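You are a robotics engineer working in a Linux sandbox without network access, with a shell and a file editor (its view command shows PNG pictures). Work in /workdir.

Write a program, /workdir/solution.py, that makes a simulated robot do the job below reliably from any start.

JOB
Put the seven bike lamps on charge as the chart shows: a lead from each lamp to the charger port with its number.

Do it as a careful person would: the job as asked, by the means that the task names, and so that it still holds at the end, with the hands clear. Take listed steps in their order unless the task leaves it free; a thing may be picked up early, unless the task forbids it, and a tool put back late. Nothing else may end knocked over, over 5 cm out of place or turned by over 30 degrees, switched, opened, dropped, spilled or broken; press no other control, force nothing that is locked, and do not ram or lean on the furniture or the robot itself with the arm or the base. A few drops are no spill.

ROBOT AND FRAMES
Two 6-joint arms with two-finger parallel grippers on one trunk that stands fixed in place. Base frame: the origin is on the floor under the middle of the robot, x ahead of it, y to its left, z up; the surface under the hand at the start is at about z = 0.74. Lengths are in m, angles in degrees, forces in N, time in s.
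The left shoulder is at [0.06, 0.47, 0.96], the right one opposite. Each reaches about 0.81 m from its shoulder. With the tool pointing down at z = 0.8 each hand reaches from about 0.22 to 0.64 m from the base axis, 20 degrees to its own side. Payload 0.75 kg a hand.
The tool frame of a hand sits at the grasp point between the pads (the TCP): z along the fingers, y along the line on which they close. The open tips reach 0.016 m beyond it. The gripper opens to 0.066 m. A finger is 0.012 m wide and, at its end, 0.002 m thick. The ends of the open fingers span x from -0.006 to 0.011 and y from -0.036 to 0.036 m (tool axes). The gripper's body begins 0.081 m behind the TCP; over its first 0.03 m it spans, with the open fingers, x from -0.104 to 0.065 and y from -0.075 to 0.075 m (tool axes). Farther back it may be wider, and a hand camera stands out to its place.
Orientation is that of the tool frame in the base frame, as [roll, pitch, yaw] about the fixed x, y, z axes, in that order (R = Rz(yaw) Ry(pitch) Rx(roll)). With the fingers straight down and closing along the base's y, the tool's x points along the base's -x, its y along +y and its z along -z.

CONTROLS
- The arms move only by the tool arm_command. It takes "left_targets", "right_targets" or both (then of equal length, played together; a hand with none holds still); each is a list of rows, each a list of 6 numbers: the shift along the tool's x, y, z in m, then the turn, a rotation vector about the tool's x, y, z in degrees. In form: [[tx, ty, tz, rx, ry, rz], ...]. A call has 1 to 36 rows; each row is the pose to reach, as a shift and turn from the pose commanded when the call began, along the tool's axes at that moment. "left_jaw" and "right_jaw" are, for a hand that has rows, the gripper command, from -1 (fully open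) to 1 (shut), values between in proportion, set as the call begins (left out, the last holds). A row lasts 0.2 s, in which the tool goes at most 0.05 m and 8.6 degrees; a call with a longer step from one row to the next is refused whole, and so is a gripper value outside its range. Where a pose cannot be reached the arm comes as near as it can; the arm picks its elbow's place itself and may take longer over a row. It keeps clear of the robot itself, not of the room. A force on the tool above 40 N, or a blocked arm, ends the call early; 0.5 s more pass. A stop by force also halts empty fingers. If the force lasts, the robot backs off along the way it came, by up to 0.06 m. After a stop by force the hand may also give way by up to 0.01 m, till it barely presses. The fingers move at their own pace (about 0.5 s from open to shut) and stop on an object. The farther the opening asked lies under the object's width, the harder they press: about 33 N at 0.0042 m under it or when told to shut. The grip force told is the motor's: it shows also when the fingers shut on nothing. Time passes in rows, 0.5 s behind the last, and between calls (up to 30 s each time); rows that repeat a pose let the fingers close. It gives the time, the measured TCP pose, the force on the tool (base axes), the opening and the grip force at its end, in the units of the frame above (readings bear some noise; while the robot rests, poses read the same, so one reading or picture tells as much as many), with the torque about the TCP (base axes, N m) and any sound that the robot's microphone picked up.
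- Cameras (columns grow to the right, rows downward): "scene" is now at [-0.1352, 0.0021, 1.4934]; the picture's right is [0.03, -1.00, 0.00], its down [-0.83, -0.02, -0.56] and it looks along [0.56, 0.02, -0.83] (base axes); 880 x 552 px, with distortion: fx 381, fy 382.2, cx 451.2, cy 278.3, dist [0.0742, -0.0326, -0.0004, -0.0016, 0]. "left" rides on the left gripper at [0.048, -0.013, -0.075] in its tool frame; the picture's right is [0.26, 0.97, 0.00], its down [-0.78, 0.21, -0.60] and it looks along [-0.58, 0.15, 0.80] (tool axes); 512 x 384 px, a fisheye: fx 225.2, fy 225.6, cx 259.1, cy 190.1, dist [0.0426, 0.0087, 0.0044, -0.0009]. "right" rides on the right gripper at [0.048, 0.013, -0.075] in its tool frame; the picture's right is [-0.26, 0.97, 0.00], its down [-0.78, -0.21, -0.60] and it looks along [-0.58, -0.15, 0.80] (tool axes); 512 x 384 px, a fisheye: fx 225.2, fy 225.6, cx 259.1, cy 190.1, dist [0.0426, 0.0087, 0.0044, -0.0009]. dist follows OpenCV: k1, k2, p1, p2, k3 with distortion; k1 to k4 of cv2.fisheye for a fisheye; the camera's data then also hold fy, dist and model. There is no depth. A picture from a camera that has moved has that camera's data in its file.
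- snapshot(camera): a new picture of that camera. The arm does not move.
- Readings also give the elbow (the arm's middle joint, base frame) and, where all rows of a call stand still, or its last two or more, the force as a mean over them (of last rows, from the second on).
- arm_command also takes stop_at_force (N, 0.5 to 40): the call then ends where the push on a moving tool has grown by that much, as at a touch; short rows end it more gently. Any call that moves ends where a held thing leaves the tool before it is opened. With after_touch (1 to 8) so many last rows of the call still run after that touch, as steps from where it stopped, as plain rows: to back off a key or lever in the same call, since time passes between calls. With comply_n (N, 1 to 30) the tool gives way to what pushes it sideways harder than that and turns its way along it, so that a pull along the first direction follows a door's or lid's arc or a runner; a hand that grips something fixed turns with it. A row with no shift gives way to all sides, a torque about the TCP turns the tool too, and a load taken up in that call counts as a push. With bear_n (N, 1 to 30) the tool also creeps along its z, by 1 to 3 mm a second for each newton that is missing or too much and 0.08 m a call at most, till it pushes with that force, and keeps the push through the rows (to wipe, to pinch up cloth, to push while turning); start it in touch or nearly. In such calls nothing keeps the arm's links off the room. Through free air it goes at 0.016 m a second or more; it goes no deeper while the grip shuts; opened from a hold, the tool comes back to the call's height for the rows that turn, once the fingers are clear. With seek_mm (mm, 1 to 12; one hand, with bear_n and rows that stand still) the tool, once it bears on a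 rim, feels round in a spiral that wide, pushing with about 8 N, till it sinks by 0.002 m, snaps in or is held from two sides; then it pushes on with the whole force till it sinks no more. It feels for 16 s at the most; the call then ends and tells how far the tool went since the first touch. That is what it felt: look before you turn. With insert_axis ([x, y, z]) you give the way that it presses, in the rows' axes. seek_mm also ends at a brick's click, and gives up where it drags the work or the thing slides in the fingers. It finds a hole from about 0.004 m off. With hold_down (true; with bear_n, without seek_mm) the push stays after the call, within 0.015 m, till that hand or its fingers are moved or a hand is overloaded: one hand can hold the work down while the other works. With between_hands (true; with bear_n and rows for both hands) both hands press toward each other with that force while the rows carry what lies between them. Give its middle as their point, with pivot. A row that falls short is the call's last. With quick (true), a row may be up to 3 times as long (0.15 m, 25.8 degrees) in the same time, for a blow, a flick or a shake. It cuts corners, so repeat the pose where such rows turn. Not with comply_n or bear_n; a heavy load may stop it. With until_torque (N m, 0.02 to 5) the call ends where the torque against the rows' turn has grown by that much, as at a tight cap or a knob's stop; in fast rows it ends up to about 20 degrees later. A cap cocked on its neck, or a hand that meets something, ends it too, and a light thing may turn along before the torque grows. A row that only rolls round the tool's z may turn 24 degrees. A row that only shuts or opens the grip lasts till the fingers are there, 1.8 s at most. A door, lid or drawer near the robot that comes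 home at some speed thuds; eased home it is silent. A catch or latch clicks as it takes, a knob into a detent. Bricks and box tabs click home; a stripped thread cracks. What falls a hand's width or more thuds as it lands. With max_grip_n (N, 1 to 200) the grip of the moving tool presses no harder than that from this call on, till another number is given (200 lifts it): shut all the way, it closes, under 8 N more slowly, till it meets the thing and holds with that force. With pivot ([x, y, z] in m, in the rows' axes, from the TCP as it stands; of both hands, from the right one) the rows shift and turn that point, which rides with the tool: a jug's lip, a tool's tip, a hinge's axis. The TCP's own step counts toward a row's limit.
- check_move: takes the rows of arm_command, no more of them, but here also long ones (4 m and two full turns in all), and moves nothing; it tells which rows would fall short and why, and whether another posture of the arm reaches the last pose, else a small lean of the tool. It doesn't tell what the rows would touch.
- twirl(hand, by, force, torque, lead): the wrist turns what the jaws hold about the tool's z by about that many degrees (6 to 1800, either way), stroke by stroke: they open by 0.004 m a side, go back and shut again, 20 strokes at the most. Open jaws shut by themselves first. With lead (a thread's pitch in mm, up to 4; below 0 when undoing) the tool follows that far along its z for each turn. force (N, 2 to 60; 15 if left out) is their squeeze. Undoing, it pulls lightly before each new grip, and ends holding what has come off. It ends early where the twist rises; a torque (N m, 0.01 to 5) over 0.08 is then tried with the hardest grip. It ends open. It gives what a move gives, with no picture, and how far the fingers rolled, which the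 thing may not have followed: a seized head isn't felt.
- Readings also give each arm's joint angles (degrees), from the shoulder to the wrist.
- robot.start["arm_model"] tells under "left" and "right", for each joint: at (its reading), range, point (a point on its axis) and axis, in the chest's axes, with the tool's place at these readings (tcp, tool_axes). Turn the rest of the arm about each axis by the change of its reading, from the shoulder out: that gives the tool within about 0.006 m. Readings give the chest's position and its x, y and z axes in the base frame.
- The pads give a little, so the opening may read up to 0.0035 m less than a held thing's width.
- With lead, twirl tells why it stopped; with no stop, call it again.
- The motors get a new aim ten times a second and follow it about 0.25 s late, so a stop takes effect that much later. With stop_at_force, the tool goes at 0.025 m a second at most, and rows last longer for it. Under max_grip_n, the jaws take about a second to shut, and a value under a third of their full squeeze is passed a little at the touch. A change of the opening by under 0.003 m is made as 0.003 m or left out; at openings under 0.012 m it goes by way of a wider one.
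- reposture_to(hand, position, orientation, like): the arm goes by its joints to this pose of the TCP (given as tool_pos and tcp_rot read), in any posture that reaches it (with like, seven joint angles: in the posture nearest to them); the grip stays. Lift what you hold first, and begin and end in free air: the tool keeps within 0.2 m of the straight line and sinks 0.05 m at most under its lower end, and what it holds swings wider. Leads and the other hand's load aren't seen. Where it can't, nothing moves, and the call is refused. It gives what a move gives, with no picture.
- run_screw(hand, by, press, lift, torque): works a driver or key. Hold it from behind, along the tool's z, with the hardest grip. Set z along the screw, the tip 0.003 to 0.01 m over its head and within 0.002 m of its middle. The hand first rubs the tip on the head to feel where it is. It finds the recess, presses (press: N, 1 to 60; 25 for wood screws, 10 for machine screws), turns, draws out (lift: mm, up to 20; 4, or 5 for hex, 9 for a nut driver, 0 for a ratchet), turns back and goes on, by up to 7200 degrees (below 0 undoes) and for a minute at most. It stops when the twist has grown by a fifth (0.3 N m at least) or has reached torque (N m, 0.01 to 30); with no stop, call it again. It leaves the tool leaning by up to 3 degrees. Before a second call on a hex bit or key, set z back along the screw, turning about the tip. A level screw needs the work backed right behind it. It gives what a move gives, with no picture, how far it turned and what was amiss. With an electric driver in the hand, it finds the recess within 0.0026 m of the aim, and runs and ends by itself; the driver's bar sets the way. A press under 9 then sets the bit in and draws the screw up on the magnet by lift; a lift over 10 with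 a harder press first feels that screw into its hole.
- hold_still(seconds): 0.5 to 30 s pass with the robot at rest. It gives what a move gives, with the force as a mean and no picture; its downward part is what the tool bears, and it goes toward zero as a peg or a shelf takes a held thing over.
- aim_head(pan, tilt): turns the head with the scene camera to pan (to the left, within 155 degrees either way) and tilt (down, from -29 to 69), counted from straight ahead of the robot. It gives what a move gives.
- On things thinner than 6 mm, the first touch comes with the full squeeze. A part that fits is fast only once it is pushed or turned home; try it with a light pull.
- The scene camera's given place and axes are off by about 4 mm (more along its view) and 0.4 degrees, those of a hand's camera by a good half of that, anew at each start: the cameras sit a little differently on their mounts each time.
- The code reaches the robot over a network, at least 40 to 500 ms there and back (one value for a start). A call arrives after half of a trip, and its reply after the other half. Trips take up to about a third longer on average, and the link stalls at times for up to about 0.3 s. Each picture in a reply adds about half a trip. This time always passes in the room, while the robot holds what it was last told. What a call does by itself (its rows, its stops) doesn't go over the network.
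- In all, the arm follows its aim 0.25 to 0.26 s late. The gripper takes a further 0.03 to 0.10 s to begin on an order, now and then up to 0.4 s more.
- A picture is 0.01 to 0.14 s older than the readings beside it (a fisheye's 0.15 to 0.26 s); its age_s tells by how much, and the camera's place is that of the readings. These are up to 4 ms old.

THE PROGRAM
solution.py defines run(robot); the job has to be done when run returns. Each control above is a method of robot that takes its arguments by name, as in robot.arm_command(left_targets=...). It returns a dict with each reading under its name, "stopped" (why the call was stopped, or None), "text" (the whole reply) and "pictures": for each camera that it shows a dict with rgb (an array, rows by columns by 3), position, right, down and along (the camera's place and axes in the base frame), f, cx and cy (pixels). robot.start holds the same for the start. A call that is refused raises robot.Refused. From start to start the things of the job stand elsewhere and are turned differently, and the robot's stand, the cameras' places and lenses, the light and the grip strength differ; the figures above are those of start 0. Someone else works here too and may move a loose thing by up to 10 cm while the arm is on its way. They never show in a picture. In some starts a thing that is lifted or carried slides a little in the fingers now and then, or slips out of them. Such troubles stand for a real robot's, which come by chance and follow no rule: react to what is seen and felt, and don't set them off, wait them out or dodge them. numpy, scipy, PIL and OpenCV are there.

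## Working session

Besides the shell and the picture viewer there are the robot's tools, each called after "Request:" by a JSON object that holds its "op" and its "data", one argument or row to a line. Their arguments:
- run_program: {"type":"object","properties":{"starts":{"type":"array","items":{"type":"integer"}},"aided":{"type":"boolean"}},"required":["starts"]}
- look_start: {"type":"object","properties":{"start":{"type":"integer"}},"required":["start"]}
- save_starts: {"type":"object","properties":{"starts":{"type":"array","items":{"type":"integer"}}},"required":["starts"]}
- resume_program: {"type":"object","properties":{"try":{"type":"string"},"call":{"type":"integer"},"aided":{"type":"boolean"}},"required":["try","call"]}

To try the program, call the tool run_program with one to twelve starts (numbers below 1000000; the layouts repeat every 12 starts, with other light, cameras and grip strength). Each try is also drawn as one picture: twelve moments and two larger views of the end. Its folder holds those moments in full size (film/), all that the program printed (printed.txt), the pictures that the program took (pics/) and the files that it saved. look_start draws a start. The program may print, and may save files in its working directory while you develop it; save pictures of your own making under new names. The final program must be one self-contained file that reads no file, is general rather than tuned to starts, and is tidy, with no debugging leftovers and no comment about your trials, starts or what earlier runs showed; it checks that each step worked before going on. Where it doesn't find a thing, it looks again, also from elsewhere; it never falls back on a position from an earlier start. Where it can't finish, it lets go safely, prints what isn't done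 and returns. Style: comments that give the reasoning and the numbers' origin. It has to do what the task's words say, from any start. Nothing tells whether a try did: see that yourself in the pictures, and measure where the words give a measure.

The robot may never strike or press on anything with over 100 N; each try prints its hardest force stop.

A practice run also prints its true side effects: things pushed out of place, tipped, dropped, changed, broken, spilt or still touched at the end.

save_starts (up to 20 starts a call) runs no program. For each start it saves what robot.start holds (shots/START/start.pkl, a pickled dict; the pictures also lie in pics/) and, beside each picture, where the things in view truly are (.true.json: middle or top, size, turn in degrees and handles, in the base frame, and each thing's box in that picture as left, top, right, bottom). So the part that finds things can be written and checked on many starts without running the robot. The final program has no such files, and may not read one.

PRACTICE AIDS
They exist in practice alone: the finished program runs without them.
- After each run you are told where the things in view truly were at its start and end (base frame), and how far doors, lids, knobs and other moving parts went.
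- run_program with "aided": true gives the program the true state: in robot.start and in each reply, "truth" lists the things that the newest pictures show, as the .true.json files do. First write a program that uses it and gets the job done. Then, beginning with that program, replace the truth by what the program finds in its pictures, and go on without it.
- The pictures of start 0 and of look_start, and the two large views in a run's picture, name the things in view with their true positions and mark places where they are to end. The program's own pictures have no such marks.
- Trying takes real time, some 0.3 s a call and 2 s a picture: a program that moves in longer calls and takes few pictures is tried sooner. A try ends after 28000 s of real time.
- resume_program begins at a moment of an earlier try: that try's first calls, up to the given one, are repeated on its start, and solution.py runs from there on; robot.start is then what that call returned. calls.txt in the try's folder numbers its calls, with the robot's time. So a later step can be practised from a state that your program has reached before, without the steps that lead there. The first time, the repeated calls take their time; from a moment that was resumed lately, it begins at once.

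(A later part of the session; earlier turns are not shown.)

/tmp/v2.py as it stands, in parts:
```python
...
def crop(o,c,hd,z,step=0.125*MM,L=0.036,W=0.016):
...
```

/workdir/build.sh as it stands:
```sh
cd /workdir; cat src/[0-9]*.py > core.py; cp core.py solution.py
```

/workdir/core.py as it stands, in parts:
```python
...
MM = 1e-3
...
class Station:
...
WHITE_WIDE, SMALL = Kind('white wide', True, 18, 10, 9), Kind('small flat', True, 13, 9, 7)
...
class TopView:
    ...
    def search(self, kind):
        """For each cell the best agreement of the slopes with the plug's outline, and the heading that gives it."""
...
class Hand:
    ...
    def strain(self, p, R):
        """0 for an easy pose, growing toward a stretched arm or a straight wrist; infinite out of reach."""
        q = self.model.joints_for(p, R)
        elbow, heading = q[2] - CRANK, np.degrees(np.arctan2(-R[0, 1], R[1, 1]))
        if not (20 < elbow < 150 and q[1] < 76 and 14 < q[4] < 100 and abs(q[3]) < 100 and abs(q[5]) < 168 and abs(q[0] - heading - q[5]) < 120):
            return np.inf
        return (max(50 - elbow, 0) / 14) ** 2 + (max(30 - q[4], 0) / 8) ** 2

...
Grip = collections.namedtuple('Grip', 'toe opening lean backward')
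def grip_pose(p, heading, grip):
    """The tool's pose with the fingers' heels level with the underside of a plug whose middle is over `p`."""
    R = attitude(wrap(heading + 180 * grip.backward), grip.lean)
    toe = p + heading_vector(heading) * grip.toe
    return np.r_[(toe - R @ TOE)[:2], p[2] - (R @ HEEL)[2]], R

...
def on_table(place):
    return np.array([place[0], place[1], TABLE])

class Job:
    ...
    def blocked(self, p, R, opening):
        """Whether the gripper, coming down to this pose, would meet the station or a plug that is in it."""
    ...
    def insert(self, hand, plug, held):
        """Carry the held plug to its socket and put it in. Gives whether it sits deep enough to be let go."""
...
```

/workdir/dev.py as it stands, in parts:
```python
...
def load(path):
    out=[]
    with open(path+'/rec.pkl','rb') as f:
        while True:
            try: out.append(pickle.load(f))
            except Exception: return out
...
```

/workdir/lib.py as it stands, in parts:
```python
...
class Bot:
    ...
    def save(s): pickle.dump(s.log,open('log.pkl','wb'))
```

```bash
cd /workdir && cat > /tmp/reach.py <<'E'
import sys; sys.path.insert(0,'/workdir')
import core, pickle, types, numpy as np
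from core import *
start=pickle.load(open('/workdir/shots/0/start.pkl','rb'))
job=Job(types.SimpleNamespace(start=start)); job.station=Station(.52,.01,0)
def best(place,kind=WHITE_WIDE):
    o=[]
    for hand, lean, backward in itertools.product(job.hands, (10, 18, 26, 34), (False, True)):
        for toe in (5 * MM, -14 * MM):
            grip = Grip(toe - 10 * MM * backward, kind.width + 9 * MM, lean, backward)
            p, R = grip_pose(on_table(place), place[2], grip)
            if not job.blocked(p, R, grip.opening): o.append(hand.strain(p,R))
    return min(o,default=np.inf)
for x in (.30,.40,.45,.48,.50):
    print('x',x)
    for y in (0,.05,.1,.2,.3,.4):
        print('  y %.2f'%y,' '.join('%4.0f'%best(np.array([x,y,h])) for h in range(-180,180,20)))
E
python /tmp/reach.py
```

```text
x 0.3
  y 0.00    0    0    0    0    0    0    0    0    0    0    0    0    0    0    0    0    0    0
  y 0.05    0    0    0    0    0    0    0    0    0    0    0    0    0    0    0    0    0    0
  y 0.10    0    0    0    0    0    0    0    0    0    0    0    0    0    0    0    0    0    0
  y 0.20    0    0    0    0    0    0    1    1    1    0    0    0    0    0    0    1    1    0
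  y 0.30    0    0    0    0    0    0    0  inf  inf    0    0    0    0    0    0    0    3    3
  y 0.40  inf    0    0    0    0    0    0    0  inf  inf    0    0    0    0    0    0    0  inf
x 0.4
  y 0.00    0    0    0    0    0    0    0    0    0    0    0    0    0    0    0    0    0    0
  y 0.05    0    0    0    0    0    0    0    0    0    0    0    0    0    0    0    0    0    0
  y 0.10    0    0    0    0    0    0    0    0    0    0    0    0    0    0    0    0    0    0
  y 0.20    0    0    0    0    0    0    0    0    0    0    0    0    0    0    0    0    0    0
  y 0.30    0    0    0    0    0    0    0    1    1    0    0    0    0    0    0    0    0    0
  y 0.40    1    0    0    0    0    0    0    0    2    2    0    0    0    0    0    0    0    1
x 0.45
  y 0.00    0    0    0    0    0    0    0    0    0    0    0    0    0    0    0    0    0    0
  y 0.05    0    0    0    0    0    0    0    0    0    0    0    0    0    0    0    0    0    0
  y 0.10    0    0    0    0    0    0    0    0    0    0    0    0    0    0    0    0    0    0
  y 0.20    0    0    0    0    0    0    0    0    0    0    0    0    0    0    0    0    0    0
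  y 0.30    0    0    0    0    0    0    0    0    0    0    0    0    0    0    0    0    0    0
  y 0.40    0    0    0    0    0    0    0    0    0    0    0    0    0    0    0    0    0    0
x 0.48
  y 0.00    0    0    0    0  inf    0    0    0    0    0    0    0    0    0  inf    0    0    0
  y 0.05    0    0    0    0  inf    0    0    0    0    0    0    0    0  inf  inf    0    0    0
  y 0.10    0    0    0    1  inf    0    0    0    0    0    0    0    1  inf  inf    0    0    0
  y 0.20    0    0    0    0  inf    0    0    0    0    0    0    0    0    0  inf    0    0    0
  y 0.30    0    0    0    0  inf    0    0    0    0    0    0    0    0    0  inf    0    0    0
  y 0.40    0    0    0    0  inf    0    0    0    0    0    0    0    0    0  inf    0    0    0
x 0.5
  y 0.00    1    0    0  inf  inf  inf    0    0    0    0    0    0    0  inf  inf  inf    0    0
  y 0.05    0    0    0  inf  inf  inf    0    0    0    0    0    0    1  inf  inf  inf    0    0
  y 0.10    0    0    0  inf  inf  inf    0    0    0    0    0    0  inf  inf  inf  inf    0    0
  y 0.20    0    0    0  inf  inf  inf    1    0    0    0    0    0    0  inf  inf  inf    0    0
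  y 0.30    0    0    0  inf  inf  inf    0    0    0    0    0    0    0  inf  inf  inf    0    1
  y 0.40    0    0    0  inf  inf  inf    0    0    0    0    0    0    0  inf  inf  inf    0    2
```

```bash
cd /workdir && sh build.sh
```

```text
(no output)
```

Request:
{"op": "run_program", "data": {
  "starts": [36,37,38,39,40,41,42,43,44,45,46,47]
}}

```text
start 36: the program ran to its end; ended at 841 s after 450 calls; force stops 1, the hardest at 40 N; side effects: none; picture: runs/014_start36/film.png
truly, at the start (base frame, m): black charging lead middle [0.313, 0.258, 0.743]; wide flat plug middle [0.4, 0.34, 0.745], turned -54.0 degrees; round plug middle [0.423, 0.305, 0.746], turned -57.0 degrees; black charging lead middle [0.298, 0.153, 0.744]; wide flat plug middle [0.422, 0.128, 0.745], turned -103.0 degrees; round plug middle [0.392, 0.097, 0.746], turned -106.0 degrees; black charging lead middle [0.294, 0.06, 0.742]; wide flat plug middle [0.41, 0.033, 0.745], turned -113.0 degrees; round plug middle [0.394, -0.005, 0.746], turned -113.0 degrees; black charging lead middle [0.377, -0.213, 0.742]; wide flat plug middle [0.476, -0.162, 0.745], turned -59.0 degrees; round plug middle [0.498, -0.198, 0.746], turned -59.0 degrees; white charging lead middle [0.307, 0.195, 0.743]; wide flat plug middle [0.417, 0.219, 0.745], turned -88.0 degrees; small flat plug middle [0.43, 0.183, 0.744], turned -93.0 degrees; white charging lead middle [0.289, -0.092, 0.742]
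truly, at the end (base frame, m): black charging lead middle [0.409, 0.049, 0.753]; wide flat plug middle [0.385, 0.208, 0.749], turned 5.0 degrees; round plug middle [0.453, 0.105, 0.765], turned 5.0 degrees; black charging lead middle [0.413, 0.125, 0.757]; wide flat plug middle [0.505, 0.043, 0.77], turned -95.0 degrees; round plug middle [0.505, 0.19, 0.792], turned -89.0 degrees; black charging lead middle [0.434, 0.221, 0.769]; wide flat plug middle [0.506, 0.075, 0.77], turned -92.0 degrees; round plug middle [0.507, 0.37, 0.792], turned -91.0 degrees; black charging lead middle [0.29, 0.15, 0.743]; wide flat plug middle [0.342, 0.028, 0.745], turned 33.0 degrees; round plug middle [0.423, 0.209, 0.748], turned 111.0 degrees; white charging lead middle [0.417, -0.144, 0.764]; wide flat plug middle [0.506, -0.022, 0.77], turned -90.0 degrees; small flat plug middle [0.505, -0.289, 0.792], turned -92.0 degrees; white charging lead middle [0.394, -0.116, 0.757]
Put off: a black wide plug was not found again
time cap
seated 10 {'high': 0.085, 'w': (0.5, 0.4), 'pre': False} real 5816

start 37: the program ran to its end; ended at 1001 s after 495 calls; force stops 2, the hardest at 40 N; side effects: none; picture: runs/014_start37/film.png
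truly, at the start (base frame, m): black charging lead middle [0.311, 0.365, 0.743]; wide flat plug middle [0.446, 0.357, 0.745], turned -96.0 degrees; round plug middle [0.399, 0.323, 0.746], turned -90.0 degrees; black charging lead middle [0.344, 0.08, 0.742]; wide flat plug middle [0.43, 0.162, 0.745], turned -57.0 degrees; round plug middle [0.453, 0.127, 0.746], turned -57.0 degrees; black charging lead middle [0.293, -0.023, 0.743]; wide flat plug middle [0.403, 0.039, 0.745], turned -66.0 degrees; round plug middle [0.398, 0.003, 0.746], turned -62.0 degrees; black charging lead middle [0.343, -0.2, 0.742]; wide flat plug middle [0.437, -0.132, 0.745], turned -58.0 degrees; round plug middle [0.46, -0.168, 0.746], turned -58.0 degrees; white charging lead middle [0.358, 0.284, 0.742]; wide flat plug middle [0.474, 0.262, 0.745], turned -108.0 degrees; small flat plug middle [0.459, 0.224, 0.744], turned -114.0 degrees; white charging lead middle [0.328, -0.073, 0.742]
truly, at the end (base frame, m): black charging lead middle [0.287, 0.143, 0.752]; wide flat plug middle [0.345, 0.002, 0.749], turned 57.0 degrees; round plug middle [0.401, 0.259, 0.746], turned 139.0 degrees; black charging lead middle [0.406, 0.199, 0.77]; wide flat plug middle [0.506, 0.107, 0.77], turned -93.0 degrees; round plug middle [0.506, 0.31, 0.792], turned -89.0 degrees; black charging lead middle [0.411, 0.117, 0.76]; wide flat plug middle [0.506, 0.043, 0.77], turned -93.0 degrees; round plug middle [0.506, 0.19, 0.792], turned -89.0 degrees; black charging lead middle [0.418, 0.131, 0.776]; wide flat plug middle [0.506, 0.01, 0.77], turned -91.0 degrees; round plug middle [0.506, 0.249, 0.791], turned -85.0 degrees; white charging lead middle [0.331, 0.133, 0.745]; wide flat plug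 middle [0.346, 0.049, 0.747], turned -122.0 degrees; small flat plug middle [0.397, 0.042, 0.745], turned -91.0 degrees; white charging lead middle [0.393, -0.117, 0.76]
Put off: a black wide plug was not found again
time cap
seated 8 {'high': 0.16, 'w': (0.5, 0.4), 'pre': False} real 6040

start 38: the program ran to its end; ended at 1048 s after 499 calls; force stops 0; side effects: none; picture: runs/014_start38/film.png
truly, at the start (base frame, m): black charging lead middle [0.346, 0.333, 0.742]; wide flat plug middle [0.454, 0.383, 0.745], turned -75.0 degrees; round plug middle [0.464, 0.343, 0.746], turned -75.0 degrees; black charging lead middle [0.333, 0.117, 0.742]; wide flat plug middle [0.451, 0.129, 0.745], turned -94.0 degrees; round plug middle [0.448, 0.087, 0.746], turned -94.0 degrees; black charging lead middle [0.329, -0.007, 0.742]; wide flat plug middle [0.436, 0.046, 0.745], turned -74.0 degrees; round plug middle [0.447, 0.005, 0.746], turned -74.0 degrees; black charging lead middle [0.353, -0.225, 0.743]; wide flat plug middle [0.446, -0.151, 0.745], turned -61.0 degrees; round plug middle [0.467, -0.187, 0.746], turned -61.0 degrees; white charging lead middle [0.317, 0.247, 0.742]; wide flat plug middle [0.435, 0.239, 0.745], turned -104.0 degrees; small flat plug middle [0.424, 0.198, 0.744], turned -104.0 degrees; white charging lead middle [0.353, -0.089, 0.742]
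truly, at the end (base frame, m): black charging lead middle [0.447, 0.226, 0.766]; wide flat plug middle [0.506, 0.075, 0.77], turned -93.0 degrees; round plug middle [0.504, 0.369, 0.792], turned -88.0 degrees; black charging lead middle [0.43, 0.242, 0.767]; wide flat plug middle [0.505, 0.107, 0.77], turned -94.0 degrees; round plug middle [0.506, 0.31, 0.791], turned -89.0 degrees; black charging lead middle [0.414, 0.124, 0.761]; wide flat plug middle [0.506, 0.042, 0.77], turned -91.0 degrees; round plug middle [0.506, 0.19, 0.792], turned -90.0 degrees; black charging lead middle [0.428, 0.114, 0.767]; wide flat plug middle [0.506, 0.01, 0.77], turned -89.0 degrees; round plug middle [0.506, 0.25, 0.791], turned -91.0 degrees; white charging lead middle [0.317, 0.247, 0.742]; wide flat plug middle [0.435, 0.239, 0.745], turned -104.0 degrees; small flat plug middle [0.424, 0.198, 0.744], turned -104.0 degrees; white charging lead middle [0.421, -0.057, 0.763]
Put off: a round plug would not go in
time cap
seated 9 {'high': 0.085, 'w': (0.15, 1.0), 'pre': False} real 6088

start 39: the program ran to its end; ended at 750 s after 405 calls; force stops 1, the hardest at 40 N; side effects: none; picture: runs/014_start39/film.png
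truly, at the start (base frame, m): black charging lead middle [0.377, 0.302, 0.742]; wide flat plug middle [0.493, 0.325, 0.745], turned -89.0 degrees; round plug middle [0.495, 0.283, 0.746], turned -89.0 degrees; black charging lead middle [0.281, 0.108, 0.742]; wide flat plug middle [0.391, 0.152, 0.745], turned -78.0 degrees; round plug middle [0.4, 0.111, 0.746], turned -78.0 degrees; black charging lead middle [0.333, 0.013, 0.742]; wide flat plug middle [0.448, 0.044, 0.745], turned -85.0 degrees; round plug middle [0.452, 0.002, 0.746], turned -85.0 degrees; black charging lead middle [0.308, -0.205, 0.742]; wide flat plug middle [0.406, -0.137, 0.745], turned -65.0 degrees; round plug middle [0.423, -0.175, 0.746], turned -65.0 degrees; white charging lead middle [0.272, 0.184, 0.742]; wide flat plug middle [0.374, 0.245, 0.745], turned -69.0 degrees; small flat plug middle [0.388, 0.205, 0.744], turned -69.0 degrees; white charging lead middle [0.335, -0.083, 0.742]
truly, at the end (base frame, m): black charging lead middle [0.337, -0.018, 0.745]; wide flat plug middle [0.378, 0.092, 0.746], turned -22.0 degrees; round plug middle [0.357, 0.094, 0.746], turned 0.0 degrees; black charging lead middle [0.453, 0.087, 0.777]; wide flat plug middle [0.505, 0.043, 0.77], turned -95.0 degrees; round plug middle [0.506, 0.19, 0.792], turned -89.0 degrees; black charging lead middle [0.429, 0.134, 0.769]; wide flat plug middle [0.506, 0.011, 0.77], turned -92.0 degrees; round plug middle [0.507, 0.25, 0.793], turned -89.0 degrees; black charging lead middle [0.308, -0.205, 0.742]; wide flat plug middle [0.406, -0.137, 0.745], turned -65.0 degrees; round plug middle [0.423, -0.175, 0.746], turned -65.0 degrees; white charging lead middle [0.36, -0.121, 0.759]; wide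 flat plug middle [0.39, -0.032, 0.75], turned -31.0 degrees; small flat plug middle [0.505, -0.23, 0.792], turned -91.0 degrees; white charging lead middle [0.393, -0.119, 0.759]
time cap
seated 7 {'high': 0.16, 'w': (0.15, 1.0), 'pre': False} real 5716

start 40: the program ran to its end; ended at 947 s after 441 calls; force stops 0; side effects: none; picture: runs/014_start40/film.png
truly, at the start (base frame, m): black charging lead middle [0.302, 0.287, 0.743]; wide flat plug middle [0.4, 0.354, 0.745], turned -66.0 degrees; round plug middle [0.417, 0.316, 0.746], turned -69.0 degrees; black charging lead middle [0.29, 0.187, 0.744]; wide flat plug middle [0.397, 0.135, 0.745], turned -124.0 degrees; round plug middle [0.373, 0.101, 0.746], turned -125.0 degrees; black charging lead middle [0.351, 0.035, 0.742]; wide flat plug middle [0.469, 0.056, 0.745], turned -90.0 degrees; round plug middle [0.469, 0.014, 0.746], turned -90.0 degrees; black charging lead middle [0.36, -0.164, 0.744]; wide flat plug middle [0.475, -0.129, 0.745], turned -81.0 degrees; round plug middle [0.478, -0.171, 0.746], turned -81.0 degrees; white charging lead middle [0.286, 0.236, 0.745]; wide flat plug middle [0.398, 0.264, 0.745], turned -86.0 degrees; small flat plug middle [0.405, 0.224, 0.744], turned -90.0 degrees; white charging lead middle [0.297, -0.104, 0.742]
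truly, at the end (base frame, m): black charging lead middle [0.372, 0.191, 0.758]; wide flat plug middle [0.226, 0.201, 0.745], turned 36.0 degrees; round plug middle [0.506, 0.309, 0.792], turned -88.0 degrees; black charging lead middle [0.394, 0.138, 0.75]; wide flat plug middle [0.506, 0.107, 0.77], turned -94.0 degrees; round plug middle [0.453, 0.03, 0.746], turned -152.0 degrees; black charging lead middle [0.409, 0.12, 0.758]; wide flat plug middle [0.505, 0.043, 0.77], turned -94.0 degrees; round plug middle [0.506, 0.19, 0.792], turned -89.0 degrees; black charging lead middle [0.414, 0.131, 0.775]; wide flat plug middle [0.506, 0.01, 0.77], turned -91.0 degrees; round plug middle [0.506, 0.25, 0.792], turned -89.0 degrees; white charging lead middle [0.294, 0.052, 0.751]; wide flat plug middle [0.283, 0.003, 0.745], turned -118.0 degrees; small flat plug middle [0.307, -0.054, 0.755], turned -76.0 degrees; white charging lead middle [0.393, -0.116, 0.759]
time cap
seated 10 {'high': 0.085, 'w': (0.5, 0.4), 'pre': True} real 5732

start 41: the program ran to its end; ended at 802 s after 438 calls; force stops 0; side effects: none; picture: runs/014_start41/film.png
truly, at the start (base frame, m): black charging lead middle [0.357, 0.381, 0.742]; wide flat plug middle [0.475, 0.394, 0.745], turned -94.0 degrees; round plug middle [0.472, 0.352, 0.746], turned -94.0 degrees; black charging lead middle [0.342, 0.077, 0.744]; wide flat plug middle [0.447, 0.146, 0.745], turned -67.0 degrees; round plug middle [0.451, 0.105, 0.746], turned -66.0 degrees; black charging lead middle [0.29, 0.008, 0.744]; wide flat plug middle [0.402, 0.047, 0.745], turned -83.0 degrees; round plug middle [0.41, 0.006, 0.746], turned -82.0 degrees; black charging lead middle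 [0.366, -0.166, 0.742]; wide flat plug middle [0.485, -0.157, 0.745], turned -96.0 degrees; round plug middle [0.48, -0.199, 0.746], turned -96.0 degrees; white charging lead middle [0.332, 0.187, 0.742]; wide flat plug middle [0.442, 0.233, 0.745], turned -77.0 degrees; small flat plug middle [0.45, 0.192, 0.744], turned -77.0 degrees; white charging lead middle [0.353, 0.01, 0.743]
truly, at the end (base frame, m): black charging lead middle [0.27, 0.133, 0.743]; wide flat plug middle [0.375, 0.104, 0.746], turned -103.0 degrees; round plug middle [0.376, 0.199, 0.746], turned -58.0 degrees; black charging lead middle [0.454, 0.157, 0.769]; wide flat plug middle [0.506, 0.107, 0.77], turned 87.0 degrees; round plug middle [0.506, 0.309, 0.792], turned 92.0 degrees; black charging lead middle [0.387, 0.023, 0.749]; wide flat plug middle [0.491, 0.092, 0.746], turned -66.0 degrees; round plug middle [0.5, 0.037, 0.748], turned -62.0 degrees; black charging lead middle [0.235, -0.056, 0.742]; wide flat plug middle [0.354, -0.05, 0.745], turned -96.0 degrees; round plug middle [0.35, -0.067, 0.746], turned -87.0 degrees; white charging lead middle [0.396, -0.16, 0.764]; wide flat plug middle [0.506, -0.085, 0.77], turned -92.0 degrees; small flat plug middle [0.504, -0.23, 0.792], turned -90.0 degrees; white charging lead middle [0.457, -0.03, 0.765]
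time cap
seated 6 {'high': 0.16, 'w': (0.5, 0.4), 'pre': True} real 5854

start 42: the program ran to its end; ended at 830 s after 466 calls; force stops 0; side effects: none; picture: runs/014_start42/film.png
truly, at the start (base frame, m): black charging lead middle [0.266, 0.343, 0.742]; wide flat plug middle [0.385, 0.35, 0.745], turned -97.0 degrees; round plug middle [0.38, 0.308, 0.746], turned -97.0 degrees; black charging lead middle [0.321, 0.159, 0.742]; wide flat plug middle [0.447, 0.163, 0.745], turned -87.0 degrees; round plug middle [0.426, 0.131, 0.746], turned -95.0 degrees; black charging lead middle [0.34, 0.08, 0.742]; wide flat plug middle [0.457, 0.056, 0.745], turned -108.0 degrees; round plug middle [0.442, 0.018, 0.746], turned -113.0 degrees; black charging lead middle [0.361, -0.157, 0.743]; wide flat plug middle [0.479, -0.162, 0.745], turned -99.0 degrees; round plug middle [0.472, -0.203, 0.746], turned -103.0 degrees; white charging lead middle [0.365, 0.287, 0.742]; wide flat plug middle [0.486, 0.301, 0.745], turned -115.0 degrees; small flat plug middle [0.467, 0.264, 0.744], turned -115.0 degrees; white charging lead middle [0.319, -0.108, 0.743]
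truly, at the end (base frame, m): black charging lead middle [0.265, 0.343, 0.742]; wide flat plug middle [0.385, 0.35, 0.745], turned -97.0 degrees; round plug middle [0.379, 0.312, 0.746], turned -93.0 degrees; black charging lead middle [0.449, 0.151, 0.767]; wide flat plug middle [0.506, 0.105, 0.77], turned -88.0 degrees; round plug middle [0.506, 0.309, 0.792], turned -87.0 degrees; black charging lead middle [0.41, 0.112, 0.763]; wide flat plug middle [0.506, 0.043, 0.77], turned -94.0 degrees; round plug middle [0.506, 0.189, 0.792], turned -88.0 degrees; black charging lead middle [0.354, -0.093, 0.749]; wide flat plug middle [0.362, 0.008, 0.745], turned -142.0 degrees; round plug middle [0.336, 0.03, 0.746], turned -177.0 degrees; white charging lead middle [0.456, -0.109, 0.776]; wide flat plug middle [0.456, -0.002, 0.755], turned 164.0 degrees; small flat plug middle [0.504, -0.29, 0.793], turned 90.0 degrees; white charging lead middle [0.395, -0.125, 0.758]
time cap
seated 9 {'high': 0.085, 'w': (0.15, 1.0), 'pre': True} real 5701

start 43: the program ran to its end; ended at 870 s after 405 calls; force stops 1, the hardest at 49 N; side effects: none; picture: runs/014_start43/film.png
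truly, at the start (base frame, m): black charging lead middle [0.282, 0.292, 0.742]; wide flat plug middle [0.379, 0.362, 0.745], turned -64.0 degrees; round plug middle [0.397, 0.324, 0.746], turned -64.0 degrees; black charging lead middle [0.29, 0.06, 0.742]; wide flat plug middle [0.382, 0.136, 0.745], turned -61.0 degrees; round plug middle [0.403, 0.099, 0.746], turned -61.0 degrees; black charging lead middle [0.363, 0.119, 0.744]; wide flat plug middle [0.48, 0.134, 0.745], turned -96.0 degrees; round plug middle [0.475, 0.093, 0.746], turned -96.0 degrees; black charging lead middle [0.287, -0.104, 0.744]; wide flat plug middle [0.395, -0.152, 0.746], turned -129.0 degrees; round plug middle [0.372, -0.19, 0.746], turned -123.0 degrees; white charging lead middle [0.363, 0.285, 0.744]; wide flat plug middle [0.483, 0.266, 0.745], turned -121.0 degrees; small flat plug middle [0.461, 0.23, 0.744], turned -121.0 degrees; white charging lead middle [0.354, -0.102, 0.743]
truly, at the end (base frame, m): black charging lead middle [0.282, 0.292, 0.742]; wide flat plug middle [0.379, 0.362, 0.745], turned -64.0 degrees; round plug middle [0.397, 0.324, 0.746], turned -65.0 degrees; black charging lead middle [0.369, 0.23, 0.772]; wide flat plug middle [0.372, 0.084, 0.751], turned -141.0 degrees; round plug middle [0.506, 0.31, 0.792], turned -89.0 degrees; black charging lead middle [0.397, 0.117, 0.758]; wide flat plug middle [0.506, 0.042, 0.77], turned 89.0 degrees; round plug middle [0.505, 0.19, 0.791], turned 91.0 degrees; black charging lead middle [0.4, 0.054, 0.758]; wide flat plug middle [0.505, 0.01, 0.769], turned 89.0 degrees; round plug middle [0.413, -0.053, 0.747], turned -5.0 degrees; white charging lead middle [0.388, 0.244, 0.745]; wide flat plug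 middle [0.559, 0.271, 0.745], turned -90.0 degrees; small flat plug middle [0.343, 0.11, 0.747], turned -114.0 degrees; white charging lead middle [0.468, -0.015, 0.771]
Put off: a white wide plug was not found again
time cap
seated 7 {'high': 0.16, 'w': (0.15, 1.0), 'pre': True} real 6303

start 44: the program ran to its end; ended at 965 s after 459 calls; force stops 1, the hardest at 40 N; side effects: none; picture: runs/014_start44/film.png
truly, at the start (base frame, m): black charging lead middle [0.387, 0.312, 0.742]; wide flat plug middle [0.501, 0.347, 0.745], turned -83.0 degrees; round plug middle [0.506, 0.305, 0.746], turned -83.0 degrees; black charging lead middle [0.293, 0.185, 0.743]; wide flat plug middle [0.405, 0.145, 0.745], turned -118.0 degrees; round plug middle [0.384, 0.108, 0.746], turned -120.0 degrees; black charging lead middle [0.318, 0.069, 0.742]; wide flat plug middle [0.434, 0.042, 0.745], turned -113.0 degrees; round plug middle [0.418, 0.004, 0.746], turned -113.0 degrees; black charging lead middle [0.339, -0.133, 0.742]; wide flat plug middle [0.456, -0.138, 0.745], turned -101.0 degrees; round plug middle [0.45, -0.179, 0.746], turned -103.0 degrees; white charging lead middle [0.348, 0.204, 0.743]; wide flat plug middle [0.451, 0.245, 0.745], turned -87.0 degrees; small flat plug middle [0.474, 0.205, 0.744], turned -80.0 degrees; white charging lead middle [0.327, -0.068, 0.743]
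truly, at the end (base frame, m): black charging lead middle [0.429, 0.23, 0.764]; wide flat plug middle [0.506, 0.075, 0.77], turned -93.0 degrees; round plug middle [0.507, 0.369, 0.792], turned 91.0 degrees; black charging lead middle [0.418, 0.215, 0.762]; wide flat plug middle [0.502, 0.114, 0.768], turned -113.0 degrees; round plug middle [0.505, 0.309, 0.792], turned -86.0 degrees; black charging lead middle [0.412, 0.115, 0.759]; wide flat plug middle [0.506, 0.042, 0.77], turned -90.0 degrees; round plug middle [0.506, 0.189, 0.792], turned -88.0 degrees; black charging lead middle [0.382, -0.077, 0.753]; wide flat plug middle [0.506, 0.01, 0.77], turned -90.0 degrees; round plug middle [0.458, -0.213, 0.748], turned -125.0 degrees; white charging lead middle [0.426, 0.198, 0.747]; wide flat plug middle [0.568, 0.224, 0.745], turned -98.0 degrees; small flat plug middle [0.379, 0.068, 0.748], turned -157.0 degrees; white charging lead middle [0.37, -0.132, 0.751]
Put off: a round plug would not go in
time cap
seated 8 {'high': 0.085, 'w': (0.5, 0.4), 'pre': False} real 6036

start 45: the program ran to its end; ended at 951 s after 530 calls; force stops 1, the hardest at 40 N; side effects: none; picture: runs/014_start45/film.png
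truly, at the start (base frame, m): black charging lead middle [0.333, 0.39, 0.742]; wide flat plug middle [0.452, 0.389, 0.745], turned -100.0 degrees; round plug middle [0.445, 0.348, 0.746], turned -100.0 degrees; black charging lead middle [0.305, 0.13, 0.742]; wide flat plug middle [0.426, 0.162, 0.745], turned -73.0 degrees; round plug middle [0.415, 0.129, 0.746], turned -82.0 degrees; black charging lead middle [0.333, 0.051, 0.742]; wide flat plug middle [0.448, 0.078, 0.745], turned -84.0 degrees; round plug middle [0.452, 0.037, 0.746], turned -88.0 degrees; black charging lead middle [0.358, -0.197, 0.742]; wide flat plug middle [0.45, -0.142, 0.745], turned -80.0 degrees; round plug middle [0.485, -0.174, 0.746], turned -73.0 degrees; white charging lead middle [0.384, 0.19, 0.742]; wide flat plug middle [0.495, 0.233, 0.745], turned -79.0 degrees; small flat plug middle [0.502, 0.191, 0.744], turned -79.0 degrees; white charging lead middle [0.283, -0.057, 0.742]
truly, at the end (base frame, m): black charging lead middle [0.395, 0.174, 0.764]; wide flat plug middle [0.505, 0.074, 0.771], turned -91.0 degrees; round plug middle [0.452, 0.321, 0.746], turned 155.0 degrees; black charging lead middle [0.421, 0.208, 0.756]; wide flat plug middle [0.506, 0.106, 0.77], turned -91.0 degrees; round plug middle [0.507, 0.31, 0.792], turned -89.0 degrees; black charging lead middle [0.409, 0.115, 0.755]; wide flat plug middle [0.505, 0.043, 0.769], turned -93.0 degrees; round plug middle [0.506, 0.19, 0.792], turned -89.0 degrees; black charging lead middle [0.426, 0.159, 0.768]; wide flat plug middle [0.506, 0.011, 0.77], turned -94.0 degrees; round plug middle [0.506, 0.25, 0.792], turned 91.0 degrees; white charging lead middle [0.345, 0.091, 0.749]; wide flat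 plug middle [0.434, 0.246, 0.745], turned 156.0 degrees; small flat plug middle [0.332, 0.002, 0.746], turned 117.0 degrees; white charging lead middle [0.393, -0.116, 0.76]
Put off: a small flat plug would not go in
time cap
seated 11 {'high': 0.16, 'w': (0.5, 0.4), 'pre': False} real 5859

start 46: the program ran to its end; ended at 847 s after 461 calls; force stops 0; side effects: none; picture: runs/014_start46/film.png
truly, at the start (base frame, m): black charging lead middle [0.308, 0.41, 0.742]; wide flat plug middle [0.419, 0.366, 0.745], turned -122.0 degrees; round plug middle [0.396, 0.33, 0.746], turned -122.0 degrees; black charging lead middle [0.323, 0.165, 0.742]; wide flat plug middle [0.44, 0.142, 0.745], turned -112.0 degrees; round plug middle [0.425, 0.102, 0.746], turned -112.0 degrees; black charging lead middle [0.283, 0.053, 0.742]; wide flat plug middle [0.41, 0.047, 0.745], turned -100.0 degrees; round plug middle [0.386, 0.018, 0.746], turned -93.0 degrees; black charging lead middle [0.311, -0.177, 0.742]; wide flat plug middle [0.426, -0.147, 0.745], turned -86.0 degrees; round plug middle [0.429, -0.189, 0.746], turned -86.0 degrees; white charging lead middle [0.349, 0.265, 0.742]; wide flat plug middle [0.465, 0.24, 0.745], turned -112.0 degrees; small flat plug middle [0.448, 0.201, 0.744], turned -112.0 degrees; white charging lead middle [0.342, -0.03, 0.742]
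truly, at the end (base frame, m): black charging lead middle [0.308, 0.41, 0.742]; wide flat plug middle [0.419, 0.366, 0.745], turned -122.0 degrees; round plug middle [0.396, 0.33, 0.746], turned -122.0 degrees; black charging lead middle [0.461, 0.144, 0.79]; wide flat plug middle [0.506, 0.105, 0.77], turned -86.0 degrees; round plug middle [0.506, 0.309, 0.792], turned -86.0 degrees; black charging lead middle [0.44, 0.075, 0.783]; wide flat plug middle [0.506, 0.043, 0.77], turned -92.0 degrees; round plug middle [0.505, 0.189, 0.792], turned -88.0 degrees; black charging lead middle [0.449, 0.092, 0.778]; wide flat plug middle [0.506, 0.01, 0.77], turned -89.0 degrees; round plug middle [0.505, 0.249, 0.792], turned -88.0 degrees; white charging lead middle [0.458, -0.109, 0.791]; wide flat plug middle [0.435, -0.023, 0.762], turned -153.0 degrees; small flat plug middle [0.504, -0.289, 0.794], turned -94.0 degrees; white charging lead middle [0.411, -0.069, 0.758]
time cap
seated 11 {'high': 0.085, 'w': (0.15, 1.0), 'pre': False} real 5745

start 47: the program ran to its end; ended at 1008 s after 465 calls; force stops 1, the hardest at 40 N; side effects: none; picture: runs/014_start47/film.png
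truly, at the start (base frame, m): black charging lead middle [0.301, 0.308, 0.742]; wide flat plug middle [0.418, 0.325, 0.745], turned -92.0 degrees; round plug middle [0.417, 0.283, 0.746], turned -92.0 degrees; black charging lead middle [0.353, 0.147, 0.742]; wide flat plug middle [0.472, 0.151, 0.745], turned -98.0 degrees; round plug middle [0.466, 0.109, 0.746], turned -98.0 degrees; black charging lead middle [0.325, 0.034, 0.742]; wide flat plug middle [0.444, 0.029, 0.745], turned -102.0 degrees; round plug middle [0.435, -0.012, 0.746], turned -103.0 degrees; black charging lead middle [0.349, -0.16, 0.743]; wide flat plug middle [0.462, -0.152, 0.745], turned -96.0 degrees; round plug middle [0.469, -0.193, 0.746], turned -98.0 degrees; white charging lead middle [0.38, 0.246, 0.742]; wide flat plug middle [0.5, 0.231, 0.745], turned -119.0 degrees; small flat plug middle [0.479, 0.194, 0.744], turned -119.0 degrees; white charging lead middle [0.307, -0.102, 0.743]
truly, at the end (base frame, m): black charging lead middle [0.301, 0.308, 0.742]; wide flat plug middle [0.418, 0.325, 0.745], turned -92.0 degrees; round plug middle [0.417, 0.283, 0.746], turned -92.0 degrees; black charging lead middle [0.414, 0.116, 0.756]; wide flat plug middle [0.506, 0.042, 0.77], turned -91.0 degrees; round plug middle [0.506, 0.19, 0.792], turned -90.0 degrees; black charging lead middle [0.373, 0.01, 0.749]; wide flat plug middle [0.506, 0.01, 0.77], turned -90.0 degrees; round plug middle [0.464, -0.022, 0.746], turned -82.0 degrees; black charging lead middle [0.318, -0.168, 0.745]; wide flat plug middle [0.442, -0.146, 0.745], turned -77.0 degrees; round plug middle [0.352, -0.055, 0.746], turned -35.0 degrees; white charging lead middle [0.395, -0.126, 0.761];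 wide flat plug middle [0.506, -0.054, 0.77], turned -90.0 degrees; small flat plug middle [0.505, -0.17, 0.792], turned -91.0 degrees; white charging lead middle [0.395, -0.162, 0.76]
time cap
seated 7 {'high': 0.16, 'w': (0.15, 1.0), 'pre': False} real 6012
```

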